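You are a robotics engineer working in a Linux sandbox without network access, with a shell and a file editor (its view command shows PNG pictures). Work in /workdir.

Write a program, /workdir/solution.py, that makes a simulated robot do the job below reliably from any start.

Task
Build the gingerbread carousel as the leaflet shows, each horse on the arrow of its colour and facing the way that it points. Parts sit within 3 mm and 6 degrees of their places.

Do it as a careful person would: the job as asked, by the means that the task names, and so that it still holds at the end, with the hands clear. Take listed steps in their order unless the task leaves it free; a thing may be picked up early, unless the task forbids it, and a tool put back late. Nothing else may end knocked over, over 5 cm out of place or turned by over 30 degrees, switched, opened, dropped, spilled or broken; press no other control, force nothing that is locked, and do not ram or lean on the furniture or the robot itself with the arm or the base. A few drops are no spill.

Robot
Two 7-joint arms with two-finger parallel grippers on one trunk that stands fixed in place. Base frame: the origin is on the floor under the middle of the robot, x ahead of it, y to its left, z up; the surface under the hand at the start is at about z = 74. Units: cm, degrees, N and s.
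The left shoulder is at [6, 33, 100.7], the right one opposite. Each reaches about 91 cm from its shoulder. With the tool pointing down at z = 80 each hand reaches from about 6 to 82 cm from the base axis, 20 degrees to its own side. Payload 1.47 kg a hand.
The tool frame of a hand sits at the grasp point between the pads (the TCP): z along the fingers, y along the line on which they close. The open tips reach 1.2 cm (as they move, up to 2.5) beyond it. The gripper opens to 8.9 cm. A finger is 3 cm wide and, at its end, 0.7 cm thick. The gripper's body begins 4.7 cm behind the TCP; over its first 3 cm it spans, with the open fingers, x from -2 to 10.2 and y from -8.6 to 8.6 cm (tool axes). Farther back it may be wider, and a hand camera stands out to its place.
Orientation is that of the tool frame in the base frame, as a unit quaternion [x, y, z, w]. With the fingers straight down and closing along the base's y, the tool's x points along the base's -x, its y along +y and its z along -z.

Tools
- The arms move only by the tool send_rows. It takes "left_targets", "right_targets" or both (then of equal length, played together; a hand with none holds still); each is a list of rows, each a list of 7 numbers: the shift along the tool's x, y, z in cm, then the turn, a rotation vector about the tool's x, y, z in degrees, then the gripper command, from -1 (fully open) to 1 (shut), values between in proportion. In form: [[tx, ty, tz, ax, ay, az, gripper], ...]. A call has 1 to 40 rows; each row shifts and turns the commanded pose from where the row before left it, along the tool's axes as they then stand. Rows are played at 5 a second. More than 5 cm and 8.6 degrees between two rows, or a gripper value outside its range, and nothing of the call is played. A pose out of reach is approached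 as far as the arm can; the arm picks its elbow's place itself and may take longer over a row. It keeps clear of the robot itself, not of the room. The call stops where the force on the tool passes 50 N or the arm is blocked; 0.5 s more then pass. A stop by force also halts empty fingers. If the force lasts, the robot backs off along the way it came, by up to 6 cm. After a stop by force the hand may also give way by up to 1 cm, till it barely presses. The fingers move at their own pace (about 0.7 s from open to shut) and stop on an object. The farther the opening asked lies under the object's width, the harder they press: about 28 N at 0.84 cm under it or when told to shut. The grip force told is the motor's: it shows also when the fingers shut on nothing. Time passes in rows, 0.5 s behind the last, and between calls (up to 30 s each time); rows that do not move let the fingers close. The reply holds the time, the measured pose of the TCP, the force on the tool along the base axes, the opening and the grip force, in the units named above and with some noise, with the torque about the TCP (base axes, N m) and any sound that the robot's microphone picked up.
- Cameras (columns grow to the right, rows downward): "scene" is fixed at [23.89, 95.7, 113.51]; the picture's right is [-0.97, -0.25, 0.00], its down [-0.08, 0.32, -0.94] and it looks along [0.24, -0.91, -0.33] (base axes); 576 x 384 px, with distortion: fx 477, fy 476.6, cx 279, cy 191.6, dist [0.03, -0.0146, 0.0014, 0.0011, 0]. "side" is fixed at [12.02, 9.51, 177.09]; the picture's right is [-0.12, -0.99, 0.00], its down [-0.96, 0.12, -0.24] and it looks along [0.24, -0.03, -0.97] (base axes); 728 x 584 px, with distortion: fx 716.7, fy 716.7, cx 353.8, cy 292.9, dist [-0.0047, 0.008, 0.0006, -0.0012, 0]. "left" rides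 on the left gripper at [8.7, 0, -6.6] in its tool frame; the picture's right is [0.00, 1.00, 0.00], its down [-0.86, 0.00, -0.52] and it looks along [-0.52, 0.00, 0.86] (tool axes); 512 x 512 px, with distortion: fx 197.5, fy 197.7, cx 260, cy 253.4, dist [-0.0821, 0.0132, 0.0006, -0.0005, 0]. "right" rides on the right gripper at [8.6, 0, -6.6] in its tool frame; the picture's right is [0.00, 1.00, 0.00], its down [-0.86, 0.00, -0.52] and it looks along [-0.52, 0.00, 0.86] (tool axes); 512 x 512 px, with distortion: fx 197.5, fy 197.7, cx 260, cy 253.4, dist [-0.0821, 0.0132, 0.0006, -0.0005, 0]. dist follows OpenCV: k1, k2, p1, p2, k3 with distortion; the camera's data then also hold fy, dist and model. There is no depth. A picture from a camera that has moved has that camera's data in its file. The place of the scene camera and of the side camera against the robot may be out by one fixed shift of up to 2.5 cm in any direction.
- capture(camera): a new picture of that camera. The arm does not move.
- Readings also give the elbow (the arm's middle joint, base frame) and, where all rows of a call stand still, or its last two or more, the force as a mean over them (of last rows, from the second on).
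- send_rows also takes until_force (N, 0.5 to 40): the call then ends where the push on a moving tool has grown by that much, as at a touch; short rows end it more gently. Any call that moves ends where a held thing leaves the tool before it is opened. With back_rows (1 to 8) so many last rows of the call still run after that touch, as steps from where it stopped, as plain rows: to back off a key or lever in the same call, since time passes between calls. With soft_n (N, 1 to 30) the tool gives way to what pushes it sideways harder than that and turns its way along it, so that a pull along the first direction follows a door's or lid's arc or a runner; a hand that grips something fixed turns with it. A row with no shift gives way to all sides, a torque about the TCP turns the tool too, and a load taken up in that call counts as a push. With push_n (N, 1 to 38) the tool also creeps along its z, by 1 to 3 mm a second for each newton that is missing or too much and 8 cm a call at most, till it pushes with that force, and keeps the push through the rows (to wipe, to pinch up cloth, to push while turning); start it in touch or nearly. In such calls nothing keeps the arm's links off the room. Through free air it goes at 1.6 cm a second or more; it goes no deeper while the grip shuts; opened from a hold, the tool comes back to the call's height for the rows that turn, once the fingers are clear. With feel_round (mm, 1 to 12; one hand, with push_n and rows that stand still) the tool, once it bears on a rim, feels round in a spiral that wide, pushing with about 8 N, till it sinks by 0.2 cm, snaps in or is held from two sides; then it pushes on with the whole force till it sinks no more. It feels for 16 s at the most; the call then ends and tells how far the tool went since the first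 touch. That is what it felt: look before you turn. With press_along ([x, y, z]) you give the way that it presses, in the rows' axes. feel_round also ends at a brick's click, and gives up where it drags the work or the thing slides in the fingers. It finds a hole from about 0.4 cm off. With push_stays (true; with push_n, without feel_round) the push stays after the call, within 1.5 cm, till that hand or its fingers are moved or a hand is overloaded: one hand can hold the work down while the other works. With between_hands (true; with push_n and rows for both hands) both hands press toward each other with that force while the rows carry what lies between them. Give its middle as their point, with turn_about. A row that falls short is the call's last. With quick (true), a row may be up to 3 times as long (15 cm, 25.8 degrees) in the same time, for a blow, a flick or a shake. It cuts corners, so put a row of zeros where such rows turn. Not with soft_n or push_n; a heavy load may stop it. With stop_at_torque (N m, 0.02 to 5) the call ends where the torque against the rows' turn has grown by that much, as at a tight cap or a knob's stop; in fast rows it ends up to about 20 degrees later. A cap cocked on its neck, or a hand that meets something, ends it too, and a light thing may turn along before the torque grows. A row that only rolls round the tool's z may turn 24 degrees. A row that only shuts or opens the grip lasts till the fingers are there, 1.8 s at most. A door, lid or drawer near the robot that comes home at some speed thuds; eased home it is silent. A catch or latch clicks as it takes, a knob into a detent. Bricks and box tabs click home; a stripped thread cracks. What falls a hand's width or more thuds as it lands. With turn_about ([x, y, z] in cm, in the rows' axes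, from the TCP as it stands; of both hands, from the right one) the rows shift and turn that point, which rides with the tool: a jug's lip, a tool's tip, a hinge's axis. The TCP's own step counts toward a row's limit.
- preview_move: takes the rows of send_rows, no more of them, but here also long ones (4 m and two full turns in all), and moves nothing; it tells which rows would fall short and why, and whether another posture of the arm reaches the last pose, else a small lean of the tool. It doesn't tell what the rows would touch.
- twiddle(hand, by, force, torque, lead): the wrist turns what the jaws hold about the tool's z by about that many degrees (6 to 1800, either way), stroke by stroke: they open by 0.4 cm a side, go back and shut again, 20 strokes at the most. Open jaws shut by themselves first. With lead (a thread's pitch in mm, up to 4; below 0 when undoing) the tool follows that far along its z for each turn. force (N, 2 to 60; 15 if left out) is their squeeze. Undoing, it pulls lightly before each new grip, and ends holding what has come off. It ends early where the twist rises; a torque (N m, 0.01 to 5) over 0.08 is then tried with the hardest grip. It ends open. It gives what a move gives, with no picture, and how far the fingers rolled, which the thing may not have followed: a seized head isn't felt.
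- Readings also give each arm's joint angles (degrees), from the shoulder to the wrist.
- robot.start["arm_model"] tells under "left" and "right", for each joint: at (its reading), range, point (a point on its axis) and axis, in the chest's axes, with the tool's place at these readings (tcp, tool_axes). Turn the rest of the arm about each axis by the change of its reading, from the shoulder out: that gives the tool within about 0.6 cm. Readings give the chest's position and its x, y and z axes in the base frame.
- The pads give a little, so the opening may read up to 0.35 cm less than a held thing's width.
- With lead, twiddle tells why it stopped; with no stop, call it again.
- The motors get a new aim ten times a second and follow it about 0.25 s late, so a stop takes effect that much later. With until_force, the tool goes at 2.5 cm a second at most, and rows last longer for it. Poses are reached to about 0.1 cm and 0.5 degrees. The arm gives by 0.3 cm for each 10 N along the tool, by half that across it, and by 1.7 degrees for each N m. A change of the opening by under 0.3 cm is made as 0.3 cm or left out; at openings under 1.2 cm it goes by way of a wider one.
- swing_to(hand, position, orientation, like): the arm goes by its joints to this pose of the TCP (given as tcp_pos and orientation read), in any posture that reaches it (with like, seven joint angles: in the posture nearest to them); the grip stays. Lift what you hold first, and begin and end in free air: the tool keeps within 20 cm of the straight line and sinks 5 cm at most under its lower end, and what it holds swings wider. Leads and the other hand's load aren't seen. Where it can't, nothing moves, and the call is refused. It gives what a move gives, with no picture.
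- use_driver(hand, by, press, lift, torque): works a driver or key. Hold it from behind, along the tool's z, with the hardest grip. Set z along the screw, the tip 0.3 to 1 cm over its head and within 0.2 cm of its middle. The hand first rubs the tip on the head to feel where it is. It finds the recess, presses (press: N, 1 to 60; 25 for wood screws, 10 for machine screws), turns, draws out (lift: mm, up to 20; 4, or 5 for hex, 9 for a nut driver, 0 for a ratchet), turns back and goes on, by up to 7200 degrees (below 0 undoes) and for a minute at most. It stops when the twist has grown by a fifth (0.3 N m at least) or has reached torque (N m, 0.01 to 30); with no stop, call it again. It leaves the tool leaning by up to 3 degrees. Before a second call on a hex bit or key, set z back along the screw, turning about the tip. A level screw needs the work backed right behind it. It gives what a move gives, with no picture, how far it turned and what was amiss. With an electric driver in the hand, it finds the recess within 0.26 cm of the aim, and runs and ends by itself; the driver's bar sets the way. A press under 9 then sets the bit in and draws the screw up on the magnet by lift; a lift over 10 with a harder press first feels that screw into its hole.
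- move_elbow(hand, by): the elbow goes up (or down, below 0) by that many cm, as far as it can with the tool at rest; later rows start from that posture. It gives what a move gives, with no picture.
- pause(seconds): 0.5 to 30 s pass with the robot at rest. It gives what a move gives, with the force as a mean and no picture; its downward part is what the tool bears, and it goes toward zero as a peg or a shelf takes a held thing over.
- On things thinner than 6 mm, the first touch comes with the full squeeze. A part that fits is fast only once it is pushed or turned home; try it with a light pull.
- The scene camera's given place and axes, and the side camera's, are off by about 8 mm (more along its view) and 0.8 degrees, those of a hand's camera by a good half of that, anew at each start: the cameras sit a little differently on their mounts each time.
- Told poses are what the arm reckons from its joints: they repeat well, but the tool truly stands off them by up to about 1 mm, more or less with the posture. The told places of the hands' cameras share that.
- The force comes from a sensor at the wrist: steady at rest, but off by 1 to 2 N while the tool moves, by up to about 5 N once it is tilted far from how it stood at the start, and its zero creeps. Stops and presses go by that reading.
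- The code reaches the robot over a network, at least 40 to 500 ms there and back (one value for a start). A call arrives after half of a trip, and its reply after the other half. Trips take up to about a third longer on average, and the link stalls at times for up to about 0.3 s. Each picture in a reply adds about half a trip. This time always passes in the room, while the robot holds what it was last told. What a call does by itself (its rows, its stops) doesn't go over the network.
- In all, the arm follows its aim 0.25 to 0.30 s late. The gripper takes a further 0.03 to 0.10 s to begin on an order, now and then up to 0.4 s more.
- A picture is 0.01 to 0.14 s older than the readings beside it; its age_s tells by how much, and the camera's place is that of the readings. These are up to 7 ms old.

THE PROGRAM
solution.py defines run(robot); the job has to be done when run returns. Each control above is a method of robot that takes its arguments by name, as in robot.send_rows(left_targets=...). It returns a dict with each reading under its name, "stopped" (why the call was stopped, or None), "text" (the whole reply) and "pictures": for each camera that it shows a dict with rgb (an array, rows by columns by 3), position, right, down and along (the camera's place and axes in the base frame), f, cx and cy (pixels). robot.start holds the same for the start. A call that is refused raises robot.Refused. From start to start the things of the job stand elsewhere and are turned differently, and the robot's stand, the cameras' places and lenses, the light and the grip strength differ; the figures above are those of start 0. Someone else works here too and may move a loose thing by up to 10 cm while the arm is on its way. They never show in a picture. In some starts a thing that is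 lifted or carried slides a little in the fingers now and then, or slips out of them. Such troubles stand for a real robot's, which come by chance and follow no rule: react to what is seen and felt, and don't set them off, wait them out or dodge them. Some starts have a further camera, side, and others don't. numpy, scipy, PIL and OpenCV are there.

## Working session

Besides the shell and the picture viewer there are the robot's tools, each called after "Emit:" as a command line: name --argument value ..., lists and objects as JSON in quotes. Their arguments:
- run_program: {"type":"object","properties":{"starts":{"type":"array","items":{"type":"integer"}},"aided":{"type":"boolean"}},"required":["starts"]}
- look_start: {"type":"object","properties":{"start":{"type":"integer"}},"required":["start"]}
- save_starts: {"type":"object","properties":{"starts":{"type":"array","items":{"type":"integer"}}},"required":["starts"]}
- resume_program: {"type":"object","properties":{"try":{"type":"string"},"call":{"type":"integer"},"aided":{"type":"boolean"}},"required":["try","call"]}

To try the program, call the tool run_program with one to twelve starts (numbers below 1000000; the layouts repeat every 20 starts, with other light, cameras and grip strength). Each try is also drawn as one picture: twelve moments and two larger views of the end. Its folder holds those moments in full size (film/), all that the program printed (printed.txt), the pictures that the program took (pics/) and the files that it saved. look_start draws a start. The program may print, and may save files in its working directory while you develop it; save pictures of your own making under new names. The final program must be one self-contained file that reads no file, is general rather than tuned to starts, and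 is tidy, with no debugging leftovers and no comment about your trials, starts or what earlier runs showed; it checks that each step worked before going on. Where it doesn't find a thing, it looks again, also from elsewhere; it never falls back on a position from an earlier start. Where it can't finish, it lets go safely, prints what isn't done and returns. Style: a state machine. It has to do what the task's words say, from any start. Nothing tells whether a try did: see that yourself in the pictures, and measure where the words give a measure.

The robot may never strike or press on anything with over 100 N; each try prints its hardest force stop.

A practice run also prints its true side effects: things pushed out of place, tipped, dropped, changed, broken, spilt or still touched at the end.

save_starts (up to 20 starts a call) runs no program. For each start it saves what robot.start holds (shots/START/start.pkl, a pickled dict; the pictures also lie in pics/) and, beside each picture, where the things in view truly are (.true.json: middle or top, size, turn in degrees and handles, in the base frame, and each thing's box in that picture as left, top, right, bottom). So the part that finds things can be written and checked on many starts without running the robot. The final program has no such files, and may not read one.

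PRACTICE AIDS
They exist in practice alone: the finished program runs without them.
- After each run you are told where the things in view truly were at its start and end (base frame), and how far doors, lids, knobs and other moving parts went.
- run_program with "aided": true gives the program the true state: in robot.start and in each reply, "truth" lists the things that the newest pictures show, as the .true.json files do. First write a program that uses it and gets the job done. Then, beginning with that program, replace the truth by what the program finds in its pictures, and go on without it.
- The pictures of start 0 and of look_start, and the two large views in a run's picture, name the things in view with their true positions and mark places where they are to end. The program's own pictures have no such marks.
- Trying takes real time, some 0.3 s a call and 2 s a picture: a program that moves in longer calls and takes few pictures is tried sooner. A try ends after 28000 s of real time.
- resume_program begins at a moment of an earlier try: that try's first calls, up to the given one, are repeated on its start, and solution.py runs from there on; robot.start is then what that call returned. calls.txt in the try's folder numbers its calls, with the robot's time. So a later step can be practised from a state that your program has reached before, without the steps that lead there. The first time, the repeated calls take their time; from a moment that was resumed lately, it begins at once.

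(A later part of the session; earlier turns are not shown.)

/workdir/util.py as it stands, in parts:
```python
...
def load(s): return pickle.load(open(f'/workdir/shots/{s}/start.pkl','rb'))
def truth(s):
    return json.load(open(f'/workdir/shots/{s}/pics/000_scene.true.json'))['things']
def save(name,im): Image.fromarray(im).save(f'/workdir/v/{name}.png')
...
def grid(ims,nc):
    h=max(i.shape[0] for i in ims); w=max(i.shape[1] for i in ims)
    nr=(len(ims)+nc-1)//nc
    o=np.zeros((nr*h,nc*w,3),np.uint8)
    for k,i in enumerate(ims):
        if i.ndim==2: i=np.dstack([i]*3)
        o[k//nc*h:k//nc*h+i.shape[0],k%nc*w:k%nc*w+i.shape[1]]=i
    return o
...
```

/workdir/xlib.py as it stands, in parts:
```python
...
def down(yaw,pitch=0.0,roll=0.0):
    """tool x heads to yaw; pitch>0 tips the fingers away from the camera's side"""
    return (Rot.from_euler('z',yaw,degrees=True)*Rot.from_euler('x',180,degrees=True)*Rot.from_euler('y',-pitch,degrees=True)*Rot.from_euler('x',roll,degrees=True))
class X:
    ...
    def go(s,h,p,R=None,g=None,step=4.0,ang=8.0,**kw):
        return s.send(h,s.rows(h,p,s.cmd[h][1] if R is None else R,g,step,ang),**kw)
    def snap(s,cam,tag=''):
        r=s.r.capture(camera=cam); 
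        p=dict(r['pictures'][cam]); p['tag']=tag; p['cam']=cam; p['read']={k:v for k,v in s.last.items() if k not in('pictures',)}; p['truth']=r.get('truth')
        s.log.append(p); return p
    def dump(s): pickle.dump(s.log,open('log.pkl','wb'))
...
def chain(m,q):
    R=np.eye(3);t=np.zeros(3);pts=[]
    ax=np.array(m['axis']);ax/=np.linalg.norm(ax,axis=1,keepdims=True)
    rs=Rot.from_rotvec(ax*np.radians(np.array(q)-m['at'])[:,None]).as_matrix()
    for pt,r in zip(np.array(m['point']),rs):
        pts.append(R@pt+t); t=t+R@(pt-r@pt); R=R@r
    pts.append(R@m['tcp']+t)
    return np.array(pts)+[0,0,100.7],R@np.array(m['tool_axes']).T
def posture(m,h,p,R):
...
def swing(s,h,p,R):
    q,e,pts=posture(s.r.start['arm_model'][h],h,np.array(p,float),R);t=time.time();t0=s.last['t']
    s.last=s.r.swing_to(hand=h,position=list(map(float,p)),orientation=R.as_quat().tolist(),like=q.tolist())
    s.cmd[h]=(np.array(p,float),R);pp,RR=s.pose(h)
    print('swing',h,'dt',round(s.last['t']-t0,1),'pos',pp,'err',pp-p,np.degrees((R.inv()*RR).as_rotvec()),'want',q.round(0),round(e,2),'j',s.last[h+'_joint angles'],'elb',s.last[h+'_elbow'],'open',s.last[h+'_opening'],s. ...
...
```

```bash
cd /workdir && cat > t.py <<'E'
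from util import *
from xlib import *
d=load(0); m=d['arm_model']
print(m['right']['range'],m['left']['range'])
for z in(80,88,95,100,105,110):
    ok=[r for r in range(10,90) if posture(m['left'],'left',np.array([6+r*.8,33-r*.6,z]),down(-37))[1]<.05]
    print(z,ok[0],ok[-1])
print(chain(m['right'],[0,0,0,90,0,90,0])[0])
for s in range(20):
    c=np.array(truth(s)[0]['centre'][:2]); R=np.array([6,-33]);L=np.array([6,33])
    f=lambda v,S:round(float(np.linalg.norm(c+v-S)))
    print(s,c,'R far hole',f([4.6,6.3],R),'R stick',f([-11.5,-40],R),f([-11.5,-21.6],R),'| L far hole',f([4.6,-6.3],L),'gum L',f([-16.7,10.4],L),f([-16.7,-10.4],L),'gum R',f([-16.7,10.4],R),f([-16.7,-10.4],R),'cone',f([-16,26],L),f([-16,26],R),'col',f([-14.5,16.5],L),'star L',f([-11.5,-17],L))
E
python t.py
```

```text
[[-175.0, 175.0], [-116.0, 118.0], [-175.0, 175.0], [-3.0, 181.0], [-175.0, 175.0], [-95.0, 178.0], [-175.0, 175.0]] [[-175.0, 175.0], [-116.0, 118.0], [-175.0, 175.0], [-3.0, 181.0], [-175.0, 175.0], [-95.0, 178.0], [-175.0, 175.0]]
80 20 72
88 14 71
95 10 69
100 10 67
105 10 65
110 10 62
[[  6.   -33.   100.7 ]
 [  6.   -33.   100.7 ]
 [  6.   -33.   130.  ]
 [ 11.25 -33.   130.  ]
 [ 45.5  -33.   137.75]
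 [ 45.5  -33.   137.75]
 [ 53.1  -33.   128.04]
 [ 53.1  -33.01 113.06]]
0 [48.2 13. ] R far hole 70 R stick 31 39 | L far hole 54 gum L 27 40 gum R 62 44 cone 27 77 col 28 star L 48
1 [48.6  1.4] R far hole 62 R stick 32 34 | L far hole 61 gum L 33 49 gum R 52 35 cone 27 66 col 32 star L 58
2 [48.6 12.7] R far hole 70 R stick 32 39 | L far hole 54 gum L 28 40 gum R 62 44 cone 27 76 col 28 star L 49
3 [43.3 17.2] R far hole 70 R stick 28 39 | L far hole 47 gum L 21 33 gum R 64 45 cone 24 79 col 23 star L 42
4 [53.7  2.9] R far hole 67 R stick 36 39 | L far hole 64 gum L 37 51 gum R 56 40 cone 32 70 col 36 star L 59
5 [48.5 10.4] R far hole 68 R stick 31 38 | L far hole 55 gum L 29 42 gum R 60 42 cone 27 74 col 29 star L 50
6 [48.5  7.9] R far hole 67 R stick 31 37 | L far hole 57 gum L 30 44 gum R 57 40 cone 27 72 col 29 star L 52
7 [48.1  4.8] R far hole 64 R stick 31 35 | L far hole 58 gum L 31 46 gum R 54 37 cone 26 69 col 30 star L 55
8 [43.4  2.8] R far hole 59 R stick 26 30 | L far hole 56 gum L 29 46 gum R 51 33 cone 22 65 col 27 star L 54
9 [41.8  1.8] R far hole 58 R stick 25 28 | L far hole 55 gum L 28 46 gum R 49 31 cone 20 64 col 26 star L 54
10 [47.3  4. ] R far hole 63 R stick 30 34 | L far hole 58 gum L 31 46 gum R 53 36 cone 25 68 col 30 star L 55
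11 [42.8 14.6] R far hole 68 R stick 26 36 | L far hole 48 gum L 22 35 gum R 61 42 cone 22 76 col 22 star L 44
12 [43.4  7.9] R far hole 63 R stick 26 32 | L far hole 52 gum L 25 41 gum R 55 37 cone 21 70 col 24 star L 49
13 [43.1 11.7] R far hole 66 R stick 26 34 | L far hole 50 gum L 23 38 gum R 59 40 cone 22 74 col 23 star L 46
14 [42.8  7.7] R far hole 63 R stick 25 32 | L far hole 52 gum L 25 41 gum R 55 36 cone 21 70 col 24 star L 49
15 [43.1 13.9] R far hole 68 R stick 27 36 | L far hole 49 gum L 22 36 gum R 61 42 cone 22 76 col 23 star L 44
16 [42.7  6.1] R far hole 61 R stick 25 31 | L far hole 53 gum L 26 42 gum R 53 35 cone 21 68 col 25 star L 51
17 [43.5  3.7] R far hole 60 R stick 26 30 | L far hole 55 gum L 28 45 gum R 51 34 cone 22 66 col 26 star L 53
18 [43.2 12.4] R far hole 66 R stick 26 35 | L far hole 50 gum L 23 37 gum R 59 41 cone 22 74 col 23 star L 46
19 [43.4 -7.1] R far hole 53 R stick 29 26 | L far hole 63 gum L 36 55 gum R 42 26 cone 26 56 col 33 star L 63
```

```bash
cd /workdir && cat > e7.py <<'E'
def run(robot):
    x=X(robot); B=np.array([t for t in robot.start['truth'] if 'base' in t['name']][0]['centre']); B[2]=78.4
    park={'right':[35,min(-28,B[1]-44),108],'left':[35,max(45,B[1]+40),108]}
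    try:
        for h in('right','left'):
            x.swing(h,park[h],down(0))
        for h,S in(('right',[6,-33]),('left',[6,33])):
            d=B[:2]-S; head=np.degrees(np.arctan2(d[1],d[0])); u=np.r_[d/np.linalg.norm(d),0]
            sg=1 if h=='right' else -1
            for dy,pitch,roll,back,z in((-120,0,0,6,20),(-50,0,25,6,20),(0,-12,0,12,23),(50,0,-25,6,20),(110,0,0,8,19),(160,25,0,6,20)):
                R=down(head+sg*dy,pitch,roll*sg)
                aim=R.apply([-np.sin(.25),0,np.cos(.25)]); cam=B-aim*(z+6.6)/-aim[2]
                p=cam-R.apply([8.7,0,-6.6])-u*back*(0 if pitch>0 else 1)
                try: x.swing(h,p,R)
                except robot.Refused as e: print('refused',e); continue
                x.snap(h,'cal')
            for dx,dy in((-12,-22*sg),(2,-30*sg)):
                x.swing(h,B+[dx,dy,24],down(0)); x.snap(h,'over')
            x.swing(h,park[h],down(0))
        if abs(B[1]-13)<.1 and abs(B[0]-48.2)<.1:
            h='left'
            for tgt,yaw,pitch,dist,off in(([3,-17.6,1.8],90,75,10.5,41),([3,-17.6,1.8],75,70,10.5,41),([-11.5,-17,1.8],90,75,11,35),([-16.7,-10.4,-1.9],80,60,11,35)):
                R=down(yaw,pitch); a=np.radians(31.2-off); d=R.apply([-np.sin(a),0,np.cos(a)]); p=B+tgt-d*dist-R.apply([8.7,0,-6.6])
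                print(p,p+R.apply([8.7,0,-6.6]))
                try:
                    x.swing(h,p+[0,0,12],R); x.go(h,p,R,step=1.5,until_force=6); x.snap(h,'side'); x.go(h,p+[0,0,12],R)
                except robot.Refused as e: print('refused',e)
    finally: x.dump()
E
cat xlib.py e7.py > solution.py
python - <<'E'
import sys; sys.path.insert(0,'/workdir')
from xlib import *
B=np.array([48.2,13,78.4])
for tgt,yaw,pitch,dist,off in(([3,-17.6,1.8],90,75,10.5,41),([3,-17.6,1.8],75,70,10.5,41),([-11.5,-17,1.8],90,75,11,35),([-16.7,-10.4,-1.9],80,60,11,35)):
    R=down(yaw,pitch); a=np.radians(31.2-off); d=R.apply([-np.sin(a),0,np.cos(a)]); p=B+tgt-d*dist-R.apply([8.7,0,-6.6])
    print(p-B,p+R.apply([8.7,0,-6.6])-B,d)
E
```

```text
[  3.  -16.7  12.9] [ 3.   -8.07  6.2 ] [ 0.   -0.91 -0.42]
[  2.98 -17.66  12.94] [ 5.36 -8.8   7.02] [-0.22 -0.84 -0.5 ]
[-11.5  -15.21  12.04] [-11.5   -6.59   5.34] [ 0.   -0.95 -0.32]
[-16.86 -11.31   8.45] [-15.11  -1.4    4.22] [-0.14 -0.82 -0.56]
```

Emit:
run_program --starts '[0,1,3,19]' --aided true

```text
start 0: the program ran to its end; ended at 98 s after 52 calls; force stops 0; side effects: none; picture: runs/008_start0/film.png
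truly, at the start (base frame, cm): gingerbread base middle [48.2, 13.0, 76.9], turned -90.0 degrees; pink gingerbread horse middle [51.2, -20.2, 79.0], turned 180.0 degrees; blue gingerbread horse middle [51.2, -4.6, 79.0], turned 0.0 degrees; green gingerbread horse middle [51.2, -25.4, 79.0], turned 0.0 degrees; yellow gingerbread horse middle [51.2, -9.8, 79.0], turned 180.0 degrees; purple gingerbread horse middle [51.2, -15.0, 79.0], turned 0.0 degrees; wafer column middle [33.7, 29.5, 80.8], turned -90.0 degrees; candy stick middle [36.7, -8.6, 82.6], turned -90.0 degrees; gumdrop middle [31.5, 23.4, 76.5], turned -90.0 degrees; candy stick middle [36.7, -13.2, 82.6], turned -90.0 degrees; gumdrop middle [31.5, 18.2, 76.5], turned -90.0 degrees; candy stick middle [36.7, -17.8, 82.6], turned -90.0 degrees; gumdrop middle [31.5, 13.0, 76.5], turned -90.0 degrees; candy stick middle [36.7, -22.4, 82.6], turned -90.0 degrees; gumdrop middle [31.5, 7.8, 76.5], turned -90.0 degrees; candy stick middle [36.7, -27.0, 82.6], turned -90.0 degrees
truly, at the end (base frame, cm): gingerbread base middle [48.2, 13.0, 76.9], turned -90.0 degrees; pink gingerbread horse middle [51.2, -20.2, 79.0], turned 180.0 degrees; blue gingerbread horse middle [51.2, -4.6, 79.0], turned 0.0 degrees; green gingerbread horse middle [51.2, -25.4, 79.0], turned 0.0 degrees; yellow gingerbread horse middle [51.2, -9.8, 79.0], turned 180.0 degrees; purple gingerbread horse middle [51.2, -15.0, 79.0], turned 0.0 degrees; wafer column middle [33.7, 29.5, 80.8], turned -90.0 degrees; candy stick middle [36.7, -8.6, 82.6], turned -90.0 degrees; gumdrop middle [31.5, 23.4, 76.5], turned -90.0 degrees; candy stick middle [36.7, -13.2, 82.6], turned -90.0 degrees; gumdrop middle [31.5, 18.2, 76.5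], turned -90.0 degrees; candy stick middle [36.7, -17.8, 82.6], turned -90.0 degrees; gumdrop middle [31.5, 13.0, 76.5], turned -90.0 degrees; candy stick middle [36.7, -22.4, 82.6], turned -90.0 degrees; gumdrop middle [31.5, 7.8, 76.5], turned -90.0 degrees; candy stick middle [36.7, -27.0, 82.6], turned -90.0 degrees
3.69, 130.29] open 8.88 None 2.0
swing left dt 2.0 pos [ 34.97  53.02 108.02] err [-0.03  0.02  0.02] [-0.11  0.23  0.11] want [-35. -24.  -0. 122.   0.  82. -35.] 0.0 j [-33.2, -24.5, -1.2, 122.1, -0.3, 82.3, -34.4] elb [-0.21, 29.01, 129.51] open 8.88 None 1.8
[51.2 -3.7 91.3] [51.2   4.93 84.6 ]
swing left dt 2.9 pos [ 51.14  -3.72 103.33] err [-0.06 -0.02  0.03] [-0.03 -0.   -0.18] want [ 29.   9. -10. 119.  91.  67.  55.] 0.0 j [25.7, 8.7, -6.3, 119.3, 90.4, 66.2, 54.9] elb [14.9, 29.41, 128.89] open 8.88 None 3.6
send left 8 {'until_force': 6} t 69.0 pos [51.2  -3.7  91.31] err [ 0.   -0.    0.01] [-0.1  -0.07 -0.13] F [-0.8, -1.5, -1.2] open 8.88 0.0 elb 26.61  []
send left 3 {} t 70.9 pos [ 51.16  -3.68 103.29] err [-0.04  0.02 -0.01] [ 0.08  0.11 -0.16] F [-0.7, -1.3, -1.3] open 8.88 0.1 elb 29.29  []
[51.18 -4.66 91.34] [53.56  4.2  85.42]
swing left dt 1.3 pos [ 51.2   -4.65 103.35] err [0.02 0.01 0.01] [ 0.11  0.06 -0.3 ] want [ 27.  18. -11. 105.  77.  79.  60.] 0.0 j [28.6, 17.8, -11.9, 104.6, 77.0, 79.6, 59.9] elb [18.7, 27.31, 126.99] open 8.88 None 1.5
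send left 8 {'until_force': 6} t 77.9 pos [51.21 -4.64 91.31] err [ 0.03  0.02 -0.03] [ 0.05 -0.12 -0.35] F [-0.4, -1.1, -1.3] open 8.88 0.0 elb 25.3  []
send left 3 {} t 79.8 pos [ 51.18  -4.62 103.37] err [-0.    0.04  0.03] [-0.17  0.22 -0.02] F [-0.7, -1.5, -1.2] open 8.88 0.0 elb 27.61  []
[36.7  -2.21 90.44] [36.7   6.41 83.74]
swing left dt 1.9 pos [ 36.67  -2.19 102.39] err [-0.03  0.02 -0.05] [-0.03 -0.   -0.18] want [ 39. -16. -11. 147.  95.  57.  50.] 0.0 j [39.4, -16.3, -11.4, 147.3, 95.1, 56.8, 50.3] elb [4.08, 35.91, 130.3] open 8.88 None 1.8
send left 8 {'until_force': 6} t 87.3 pos [36.74 -2.24 90.47] err [ 0.04 -0.03  0.03] [-0.05  0.11 -0.06] F [-0.8, -1.7, -1.4] open 8.88 0.0 elb 29.71  []
send left 3 {} t 89.3 pos [ 36.67  -2.2  102.42] err [-0.03  0.01 -0.02] [ 0.01  0.17 -0.11] F [-0.7, -1.3, -1.6] open 8.88 0.0 elb 35.69  []
[31.34  1.69 86.85] [33.09 11.6  82.62]
swing left dt 1.6 pos [31.32  1.74 98.83] err [-0.02  0.05 -0.02] [-0.27 -0.21 -0.  ] want [ 40. -24. -12. 152.  71.  55.  62.] 0.0 j [40.0, -24.5, -12.1, 152.6, 71.1, 54.7, 61.7] elb [0.99, 38.6, 129.51] open 8.88 None 1.7
send left 8 {'until_force': 6} t 96.5 pos [31.29  1.68 86.9 ] err [-0.05 -0.01  0.05] [-0.27 -0.21 -0.  ] F [-0.3, -1.1, -0.9] open 8.88 0.0 elb 31.89  []
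send left 3 {} t 98.3 pos [31.24  1.74 98.88] err [-0.1   0.05  0.03] [0.02 0.32 0.09] F [-1.0, -1.2, -1.0] open 8.88 0.0 elb 38.4  []

start 1: the program ran to its end; ended at 56 s after 36 calls; force stops 0; side effects: none; picture: runs/008_start1/film.png
truly, at the start (base frame, cm): gingerbread base middle [48.6, 1.4, 76.9], turned -90.0 degrees; pink gingerbread horse middle [51.8, -31.8, 79.0], turned -180.0 degrees; blue gingerbread horse middle [51.7, -16.2, 79.0], turned 0.0 degrees; green gingerbread horse middle [51.8, -37.0, 79.0], turned 0.0 degrees; yellow gingerbread horse middle [51.7, -21.4, 79.0], turned -180.0 degrees; purple gingerbread horse middle [51.7, -26.6, 79.0], turned 0.0 degrees; wafer column middle [33.9, 17.8, 80.8], turned -90.0 degrees; candy stick middle [37.2, -20.3, 82.6], turned -90.0 degrees; gumdrop middle [31.8, 11.7, 76.5], turned -90.0 degrees; candy stick middle [37.2, -24.9, 82.6], turned -90.0 degrees; gumdrop middle [31.8, 6.5, 76.5], turned -90.0 degrees; candy stick middle [37.3, -29.5, 82.6], turned -90.0 degrees; gumdrop middle [31.9, 1.3, 76.5], turned -90.0 degrees; candy stick middle [37.3, -34.1, 82.6], turned -90.0 degrees; gumdrop middle [31.9, -3.9, 76.5], turned -90.0 degrees; candy stick middle [37.3, -38.7, 82.6], turned -90.0 degrees
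truly, at the end (base frame, cm): gingerbread base middle [48.6, 1.4, 76.9], turned -90.0 degrees; pink gingerbread horse middle [51.8, -31.8, 79.0], turned -180.0 degrees; blue gingerbread horse middle [51.7, -16.2, 79.0], turned 0.0 degrees; green gingerbread horse middle [51.8, -37.0, 79.0], turned 0.0 degrees; yellow gingerbread horse middle [51.7, -21.4, 79.0], turned -180.0 degrees; purple gingerbread horse middle [51.7, -26.6, 79.0], turned 0.0 degrees; wafer column middle [33.9, 17.8, 80.8], turned -90.0 degrees; candy stick middle [37.2, -20.3, 82.6], turned -90.0 degrees; gumdrop middle [31.8, 11.7, 76.5], turned -90.0 degrees; candy stick middle [37.2, -24.9, 82.6], turned -90.0 degrees; gumdrop middle [31.8, 6.5, 76.5], turned -90.0 degrees; candy stick middle [37.3, -29.5, 82.6], turned -90.0 degrees; gumdrop middle [31.9, 1.3, 76.5], turned -90.0 degrees; candy stick middle [37.3, -34.1, 82.6], turned -90.0 degrees; gumdrop middle [31.9, -3.9, 76.5], turned -90.0 degrees; candy stick middle [37.3, -38.7, 82.6], turned -90.0 degrees
8.2] open 8.87 None 4.0
swing right dt 2.1 pos [ 50.67 -28.6  102.44] err [0.07 0.   0.04] [-0.11 -0.11  0.11] want [-39.  -8.  42. 114.   6.  72.   1.] 0.0 j [-38.5, -7.7, 41.8, 113.6, 5.2, 72.2, 1.4] elb [8.19, -30.2, 130.3] open 8.87 None 1.8
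swing right dt 2.3 pos [ 34.97 -42.56 107.98] err [-0.03  0.04 -0.02] [-0.23  0.23 -0.11] want [-18. -34.   0. 129.   0.  85. -18.] 0.0 j [-18.0, -33.9, -0.2, 129.0, -0.2, 84.7, -18.2] elb [-5.4, -29.32, 127.9] open 8.87 None 2.1
swing left dt 3.8 pos [43.52  3.07 98.47] err [-0.04 -0.01  0.07] [ 0.01  0.16 -0.08] want [ 39.   1.   0. 112.   0.  66. 122.] 0.0 j [33.2, 1.4, 5.5, 112.4, -0.2, 66.3, 122.2] elb [10.69, 29.3, 129.9] open 8.87 None 4.7
swing left dt 3.3 pos [40.36 14.06 99.  ] err [-0.01  0.01 -0.02] [ 0.01 -0.04  0.02] want [ 25. -26.  -5. 144.  24.  51.  20.] 0.0 j [23.8, -26.1, -4.2, 143.6, 24.6, 50.9, 19.5] elb [-1.3, 36.69, 129.27] open 8.87 None 3.8
swing left dt 1.8 pos [34.17 12.1  99.76] err [-0.02  0.01  0.02] [0.12 0.17 0.28] want [ 37. -34.  -0. 146.   0.  56.  -0.] 0.0 j [36.2, -34.5, 0.3, 146.3, 0.1, 55.9, -0.4] elb [-3.9, 40.19, 127.79] open 8.87 None 2.3
swing left dt 1.7 pos [34.08  5.6  99.04] err [-0.03 -0.    0.02] [ 0.08  0.   -0.05] want [ 49. -26.   5. 144. -24.  51. -20.] 0.0 j [47.4, -26.2, 6.0, 143.7, -23.7, 50.6, -20.1] elb [-0.0, 38.69, 129.31] open 8.87 None 1.9
swing left dt 3.1 pos [43.97  7.36 97.36] err [-0.01  0.   -0.04] [-0.07  0.22 -0.17] want [  34.   -2.    0.  118.    0.   64. -113.] 0.0 j [35.3, -2.3, -1.4, 118.4, 0.2, 64.0, -112.5] elb [9.39, 30.7, 130.21] open 8.87 None 3.1
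swing left dt 1.9 pos [ 37.88   4.55 102.73] err [-0.07 -0.02  0.03] [-0.09 -0.07  0.29] want [  44.  -26.    2.  140.  -16.   45. -141.] 0.0 j [42.8, -25.7, 3.5, 139.6, -15.2, 45.0, -141.9] elb [-0.1, 38.18, 129.39] open 8.87 None 2.4
swing left dt 4.4 pos [ 36.62  23.46 102.38] err [ 0.02  0.06 -0.02] [ 0.    0.23 -0.11] want [ 17. -31.  -0. 136.  -0.  75.  17.] 0.0 j [16.1, -31.3, 1.0, 136.4, 0.5, 74.7, 16.9] elb [-4.29, 35.91, 128.5] open 8.87 None 4.7
swing left dt 1.9 pos [ 50.61  31.44 102.41] err [0.01 0.04 0.01] [-0.11  0.23  0.  ] want [  2.  -6.  -0. 114.   0.  72.   2.] 0.0 j [2.9, -6.3, -0.8, 114.5, 0.0, 71.6, 2.1] elb [8.0, 33.0, 130.41] open 8.87 None 1.8
swing left dt 1.9 pos [ 34.93  45.   107.98] err [-0.07  0.   -0.02] [0.11 0.23 0.  ] want [-22. -32.  -0. 128.  -0.  84. -22.] 0.0 j [-22.3, -32.2, -0.1, 127.9, -0.1, 84.1, -22.4] elb [-4.4, 28.79, 128.28] open 8.87 None 1.9

start 3: the program ran to its end; ended at 57 s after 36 calls; force stops 0; side effects: none; picture: runs/008_start3/film.png
truly, at the start (base frame, cm): gingerbread base middle [43.3, 17.2, 76.9], turned -91.0 degrees; pink gingerbread horse middle [45.9, -16.0, 79.0], turned 179.0 degrees; blue gingerbread horse middle [46.1, -0.4, 79.0], turned -1.0 degrees; green gingerbread horse middle [45.8, -21.2, 79.0], turned -1.0 degrees; yellow gingerbread horse middle [46.0, -5.6, 79.0], turned 179.0 degrees; purple gingerbread horse middle [46.0, -10.8, 79.0], turned -1.0 degrees; wafer column middle [29.0, 33.9, 80.8], turned -91.0 degrees; candy stick middle [31.5, -4.3, 82.6], turned -91.0 degrees; gumdrop middle [26.7, 27.8, 76.5], turned -91.0 degrees; candy stick middle [31.5, -8.9, 82.6], turned -91.0 degrees; gumdrop middle [26.7, 22.6, 76.5], turned -91.0 degrees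; candy stick middle [31.4, -13.5, 82.6], turned -91.0 degrees; gumdrop middle [26.6, 17.4, 76.5], turned -91.0 degrees; candy stick middle [31.4, -18.1, 82.6], turned -91.0 degrees; gumdrop middle [26.5, 12.2, 76.5], turned -91.0 degrees; candy stick middle [31.3, -22.7, 82.6], turned -91.0 degrees
truly, at the end (base frame, cm): gingerbread base middle [43.3, 17.2, 76.9], turned -91.0 degrees; pink gingerbread horse middle [45.9, -16.0, 79.0], turned 179.0 degrees; blue gingerbread horse middle [46.1, -0.4, 79.0], turned -1.0 degrees; green gingerbread horse middle [45.8, -21.2, 79.0], turned -1.0 degrees; yellow gingerbread horse middle [46.0, -5.6, 79.0], turned 179.0 degrees; purple gingerbread horse middle [46.0, -10.8, 79.0], turned -1.0 degrees; wafer column middle [29.0, 33.9, 80.8], turned -91.0 degrees; candy stick middle [31.5, -4.3, 82.6], turned -91.0 degrees; gumdrop middle [26.7, 27.8, 76.5], turned -91.0 degrees; candy stick middle [31.5, -8.9, 82.6], turned -91.0 degrees; gumdrop middle [26.7, 22.6, 76.5], turned -91.0 degrees; candy stick middle [31.4, -13.5, 82.6], turned -91.0 degrees; gumdrop middle [26.6, 17.4, 76.5], turned -91.0 degrees; candy stick middle [31.4, -18.1, 82.6], turned -91.0 degrees; gumdrop middle [26.5, 12.2, 76.5], turned -91.0 degrees; candy stick middle [31.3, -22.7, 82.6], turned -91.0 degrees
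one 4.1
swing right dt 2.4 pos [ 45.2  -12.73 102.41] err [-0.1   0.07  0.01] [ 0.11 -0.11 -0.23] want [ -8.  -8.  33. 115.   5.  72.  23.] 0.0 j [-6.1, -8.3, 31.3, 115.2, 4.7, 72.1, 23.2] elb [6.49, -30.32, 130.31] open 8.89 None 1.9
swing right dt 2.6 pos [ 35.09 -27.91 108.03] err [0.09 0.09 0.03] [ 0.11 -0.11 -0.  ] want [ -8. -37.  12. 130.   7.  86.   1.] 0.0 j [-8.1, -36.7, 12.4, 129.7, 7.5, 86.5, 1.4] elb [-7.1, -29.98, 127.32] open 8.89 None 2.2
swing left dt 4.1 pos [38.   17.61 98.44] err [-0.01 -0.04  0.04] [-0.01  0.16  0.07] want [ 26. -23.   0. 137.   0.  66. 123.] 0.0 j [25.3, -22.8, 0.4, 136.4, 0.0, 66.5, 122.8] elb [0.09, 35.78, 129.69] open 8.89 None 4.5
swing left dt 3.3 pos [32.29 27.56 99.03] err [-0.04  0.    0.01] [-0.07  0.05 -0.08] want [  5. -55.  -9. 160.  17.  65.  20.] 0.0 j [4.0, -55.1, -8.7, 159.9, 17.1, 64.8, 19.6] elb [-15.01, 35.32, 121.7] open 8.89 None 3.5
swing left dt 1.6 pos [26.75 24.17 99.72] err [-0.03 -0.03 -0.02] [-0.01  0.18  0.25] want [ 23. -66.   0. 161.   0.  74.   0.] 0.0 j [22.5, -66.7, 0.3, 161.1, 0.5, 73.5, -0.6] elb [-16.99, 42.5, 117.11] open 8.89 None 2.3
swing left dt 1.7 pos [28.25 17.87 99.02] err [ 0.02 -0.01  0.  ] [ 0.04 -0.08  0.24] want [ 41. -55.   9. 160. -17.  65. -20.] 0.0 j [41.1, -55.0, 9.2, 159.8, -16.5, 64.6, -20.3] elb [-10.4, 46.19, 121.7] open 8.89 None 2.5
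swing left dt 3.1 pos [37.42 21.89 97.45] err [ 0.01 -0.01  0.05] [-0.15  0.06 -0.14] want [  19.  -27.   -0.  142.   -0.   66. -114.] 0.0 j [20.4, -26.9, -0.9, 141.3, -0.3, 65.8, -113.0] elb [-2.01, 36.1, 129.19] open 8.89 None 2.9
swing left dt 1.9 pos [ 32.22  17.75 102.71] err [ 0.02 -0.02  0.01] [0.09 0.04 0.19] want [  34.  -55.    5.  156.  -12.   58. -141.] 0.0 j [33.3, -54.6, 5.0, 156.2, -11.3, 57.7, -142.0] elb [-11.69, 44.12, 121.92] open 8.89 None 1.9
swing left dt 3.7 pos [ 31.34  39.2  102.4 ] err [0.04 0.   0.  ] [ 0.    0.   -0.23] want [-14. -44.   0. 144.   0.  80. -14.] 0.0 j [-13.7, -44.1, 0.0, 144.1, 0.0, 80.0, -13.5] elb [-10.11, 29.08, 125.4] open 8.89 None 3.8
swing left dt 2.0 pos [ 45.3   47.25 102.36] err [ 0.    0.05 -0.04] [ 0.    0.   -0.11] want [-20. -12.   0. 120.   0.  72. -20.] 0.0 j [-20.2, -11.7, 0.2, 120.0, 0.0, 71.6, -19.9] elb [5.3, 32.68, 130.5] open 8.89 None 2.0
swing left dt 1.8 pos [ 34.96  57.22 108.06] err [-0.04  0.02  0.06] [ 0.    0.23 -0.23] want [-40. -20.  -0. 118.  -0.  82. -40.] 0.0 j [-38.5, -19.7, -1.2, 118.1, -0.3, 81.4, -39.4] elb [2.1, 29.98, 130.09] open 8.89 None 1.8

start 19: the program ran to its end; ended at 52 s after 36 calls; force stops 0; side effects: none; picture: runs/008_start19/film.png
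truly, at the start (base frame, cm): gingerbread base middle [43.4, -7.1, 76.9], turned -90.0 degrees; pink gingerbread horse middle [46.3, -40.3, 79.0], turned 180.0 degrees; blue gingerbread horse middle [46.3, -24.7, 79.0], turned 0.0 degrees; green gingerbread horse middle [46.3, -45.5, 79.0], turned 0.0 degrees; yellow gingerbread horse middle [46.3, -29.9, 79.0], turned 180.0 degrees; purple gingerbread horse middle [46.3, -35.1, 79.0], turned 0.0 degrees; wafer column middle [28.9, 9.5, 80.8], turned -90.0 degrees; candy stick middle [31.8, -28.6, 82.6], turned -90.0 degrees; gumdrop middle [26.7, 3.4, 76.5], turned -90.0 degrees; candy stick middle [31.8, -33.2, 82.6], turned -90.0 degrees; gumdrop middle [26.7, -1.8, 76.5], turned -90.0 degrees; candy stick middle [31.8, -37.8, 82.6], turned -90.0 degrees; gumdrop middle [26.7, -7.0, 76.5], turned -90.0 degrees; candy stick middle [31.8, -42.4, 82.6], turned -90.0 degrees; gumdrop middle [26.6, -12.2, 76.5], turned -90.0 degrees; candy stick middle [31.8, -47.0, 82.6], turned -90.0 degrees
truly, at the end (base frame, cm): gingerbread base middle [43.4, -7.1, 76.9], turned -90.0 degrees; pink gingerbread horse middle [46.3, -40.3, 79.0], turned 180.0 degrees; blue gingerbread horse middle [46.3, -24.7, 79.0], turned 0.0 degrees; green gingerbread horse middle [46.3, -45.5, 79.0], turned 0.0 degrees; yellow gingerbread horse middle [46.3, -29.9, 79.0], turned 180.0 degrees; purple gingerbread horse middle [46.3, -35.1, 79.0], turned 0.0 degrees; wafer column middle [28.9, 9.5, 80.8], turned -90.0 degrees; candy stick middle [31.8, -28.6, 82.6], turned -90.0 degrees; gumdrop middle [26.7, 3.4, 76.5], turned -90.0 degrees; candy stick middle [31.8, -33.2, 82.6], turned -90.0 degrees; gumdrop middle [26.7, -1.8,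 76.5], turned -90.0 degrees; candy stick middle [31.8, -37.8, 82.6], turned -90.0 degrees; gumdrop middle [26.7, -7.0, 76.5], turned -90.0 degrees; candy stick middle [31.8, -42.4, 82.6], turned -90.0 degrees; gumdrop middle [26.6, -12.2, 76.5], turned -90.0 degrees; candy stick middle [31.8, -47.0, 82.6], turned -90.0 degrees
8 None 3.9
swing right dt 1.7 pos [ 45.43 -37.1  102.37] err [ 0.03  0.   -0.03] [-0.23 -0.    0.11] want [-25. -17.  17. 124.   5.  72. -10.] 0.0 j [-25.7, -16.6, 17.6, 123.8, 5.0, 72.2, -10.3] elb [3.49, -30.01, 130.23] open 8.88 None 1.7
swing right dt 2.2 pos [ 35.12 -51.05 108.02] err [0.12 0.05 0.02] [-0.23 -0.11 -0.  ] want [-32. -26.   0. 124.  -0.  83. -32.] 0.0 j [-32.3, -26.4, 0.5, 123.6, 0.0, 82.8, -31.9] elb [-0.99, -28.49, 129.31] open 8.88 None 1.9
swing left dt 3.7 pos [38.72 -4.53 98.4 ] err [-0.03  0.01  0.  ] [-0.09 -0.07 -0.  ] want [ 49.   5.  -0. 108.  -0.  67. 122.] 0.0 j [38.9, 4.7, 10.4, 108.6, -0.9, 66.6, 122.6] elb [11.32, 27.5, 129.5] open 8.88 None 3.9
swing left dt 3.0 pos [37.6   6.81 99.04] err [ 0.   -0.02  0.02] [-0.32 -0.1   0.05] want [ 36. -22.  -5. 141.  25.  50.  20.] 0.0 j [37.2, -22.5, -6.1, 140.8, 24.5, 49.6, 20.0] elb [1.3, 37.3, 129.79] open 8.88 None 3.1
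swing left dt 1.4 pos [31.1   6.01 99.72] err [-0.07 -0.01 -0.02] [ 0.18 -0.06  0.07] want [ 47. -30.  -0. 143.  -0.  55.  -0.] 0.0 j [45.8, -30.2, 1.2, 143.4, 0.6, 54.9, -0.5] elb [-1.19, 40.2, 128.7] open 8.88 None 1.5
swing left dt 1.5 pos [29.92 -0.38 99.05] err [ 0.01 -0.04  0.03] [ 0.03 -0.25 -0.13] want [ 58. -22.   5. 141. -25.  50. -20.] 0.0 j [56.8, -22.4, 6.1, 140.7, -24.2, 49.8, -20.3] elb [2.11, 38.01, 129.79] open 8.88 None 1.9
swing left dt 2.8 pos [39.91 -0.4  97.44] err [-0.02  0.    0.04] [-0.14  0.09  0.05] want [  45.    1.   -0.  115.   -0.   64. -112.] 0.0 j [47.3, 1.1, -2.8, 114.4, 0.1, 64.6, -112.5] elb [10.12, 28.91, 129.89] open 8.88 None 3.0
swing left dt 1.7 pos [ 33.45  -2.1  102.7 ] err [-0.04 -0.05  0.  ] [-0.09 -0.16  0.04] want [  54.  -22.    2.  137.  -16.   44. -141.] 0.0 j [53.6, -21.9, 2.7, 136.7, -16.1, 44.1, -141.2] elb [2.21, 37.7, 129.81] open 8.88 None 1.8
swing left dt 4.4 pos [ 31.37  14.85 102.44] err [-0.03 -0.05  0.04] [-0.11  0.   -0.11] want [ 35. -33.  -0. 137.  -0.  75.  35.] 0.0 j [33.3, -33.0, 1.7, 137.4, 1.1, 75.5, 34.5] elb [-3.71, 39.21, 128.1] open 8.88 None 4.9
swing left dt 2.2 pos [ 45.33  22.84 102.37] err [-0.07 -0.06 -0.03] [-0.11  0.    0.  ] want [ 14. -14.  -0. 122.  -0.  72.  14.] 0.0 j [14.1, -13.9, 0.3, 122.1, 0.2, 71.8, 14.3] elb [4.11, 33.39, 130.41] open 8.88 None 2.2
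swing left dt 2.5 pos [ 35.1   44.91 107.95] err [ 0.1  -0.09 -0.05] [-0.11 -0.11 -0.  ] want [-22. -32.  -0. 128.  -0.  84. -22.] 0.0 j [-22.2, -31.8, 0.0, 127.5, 0.1, 84.4, -22.3] elb [-4.1, 28.89, 128.4] open 8.88 None 2.8
```

```bash
cd /workdir && cat > t.py <<'E'
from ba0 import *
L=pickle.load(open('runs/008_start0/log.pkl','rb'))
print([(i,p['cam'][0],p['tag']) for i,p in enumerate(L)])
print({k:v for k,v in L[0].items() if k not in('rgb','read','truth')})
save('b',grid([p['rgb'] for p in L[-4:]],2))
save('c',grid([cv2.resize(p['rgb'],(384,384),interpolation=cv2.INTER_AREA) for p in L[:16]],4))
E
python t.py
```

```text
[(0, 'r', 'cal'), (1, 'r', 'cal'), (2, 'r', 'cal'), (3, 'r', 'cal'), (4, 'r', 'cal'), (5, 'r', 'cal'), (6, 'r', 'over'), (7, 'r', 'over'), (8, 'l', 'cal'), (9, 'l', 'cal'), (10, 'l', 'cal'), (11, 'l', 'cal'), (12, 'l', 'cal'), (13, 'l', 'cal'), (14, 'l', 'over'), (15, 'l', 'over'), (16, 'l', 'side'), (17, 'l', 'side'), (18, 'l', 'side'), (19, 'l', 'side')]
{'position': array([ 46.16,   2.15, 105.11]), 'right': array([-0.95, -0.3 ,  0.  ]), 'down': array([-0.26,  0.82,  0.52]), 'along': array([-0.16,  0.49, -0.86]), 'f': 197.5, 'cx': 260.0, 'cy': 253.4, 'fy': 197.7, 'dist': array([-0.08,  0.01,  0.  , -0.  ,  0.  ]), 'model': 'radial', 'age_s': 0.032, 'tag': 'cal', 'cam': 'right'}
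```

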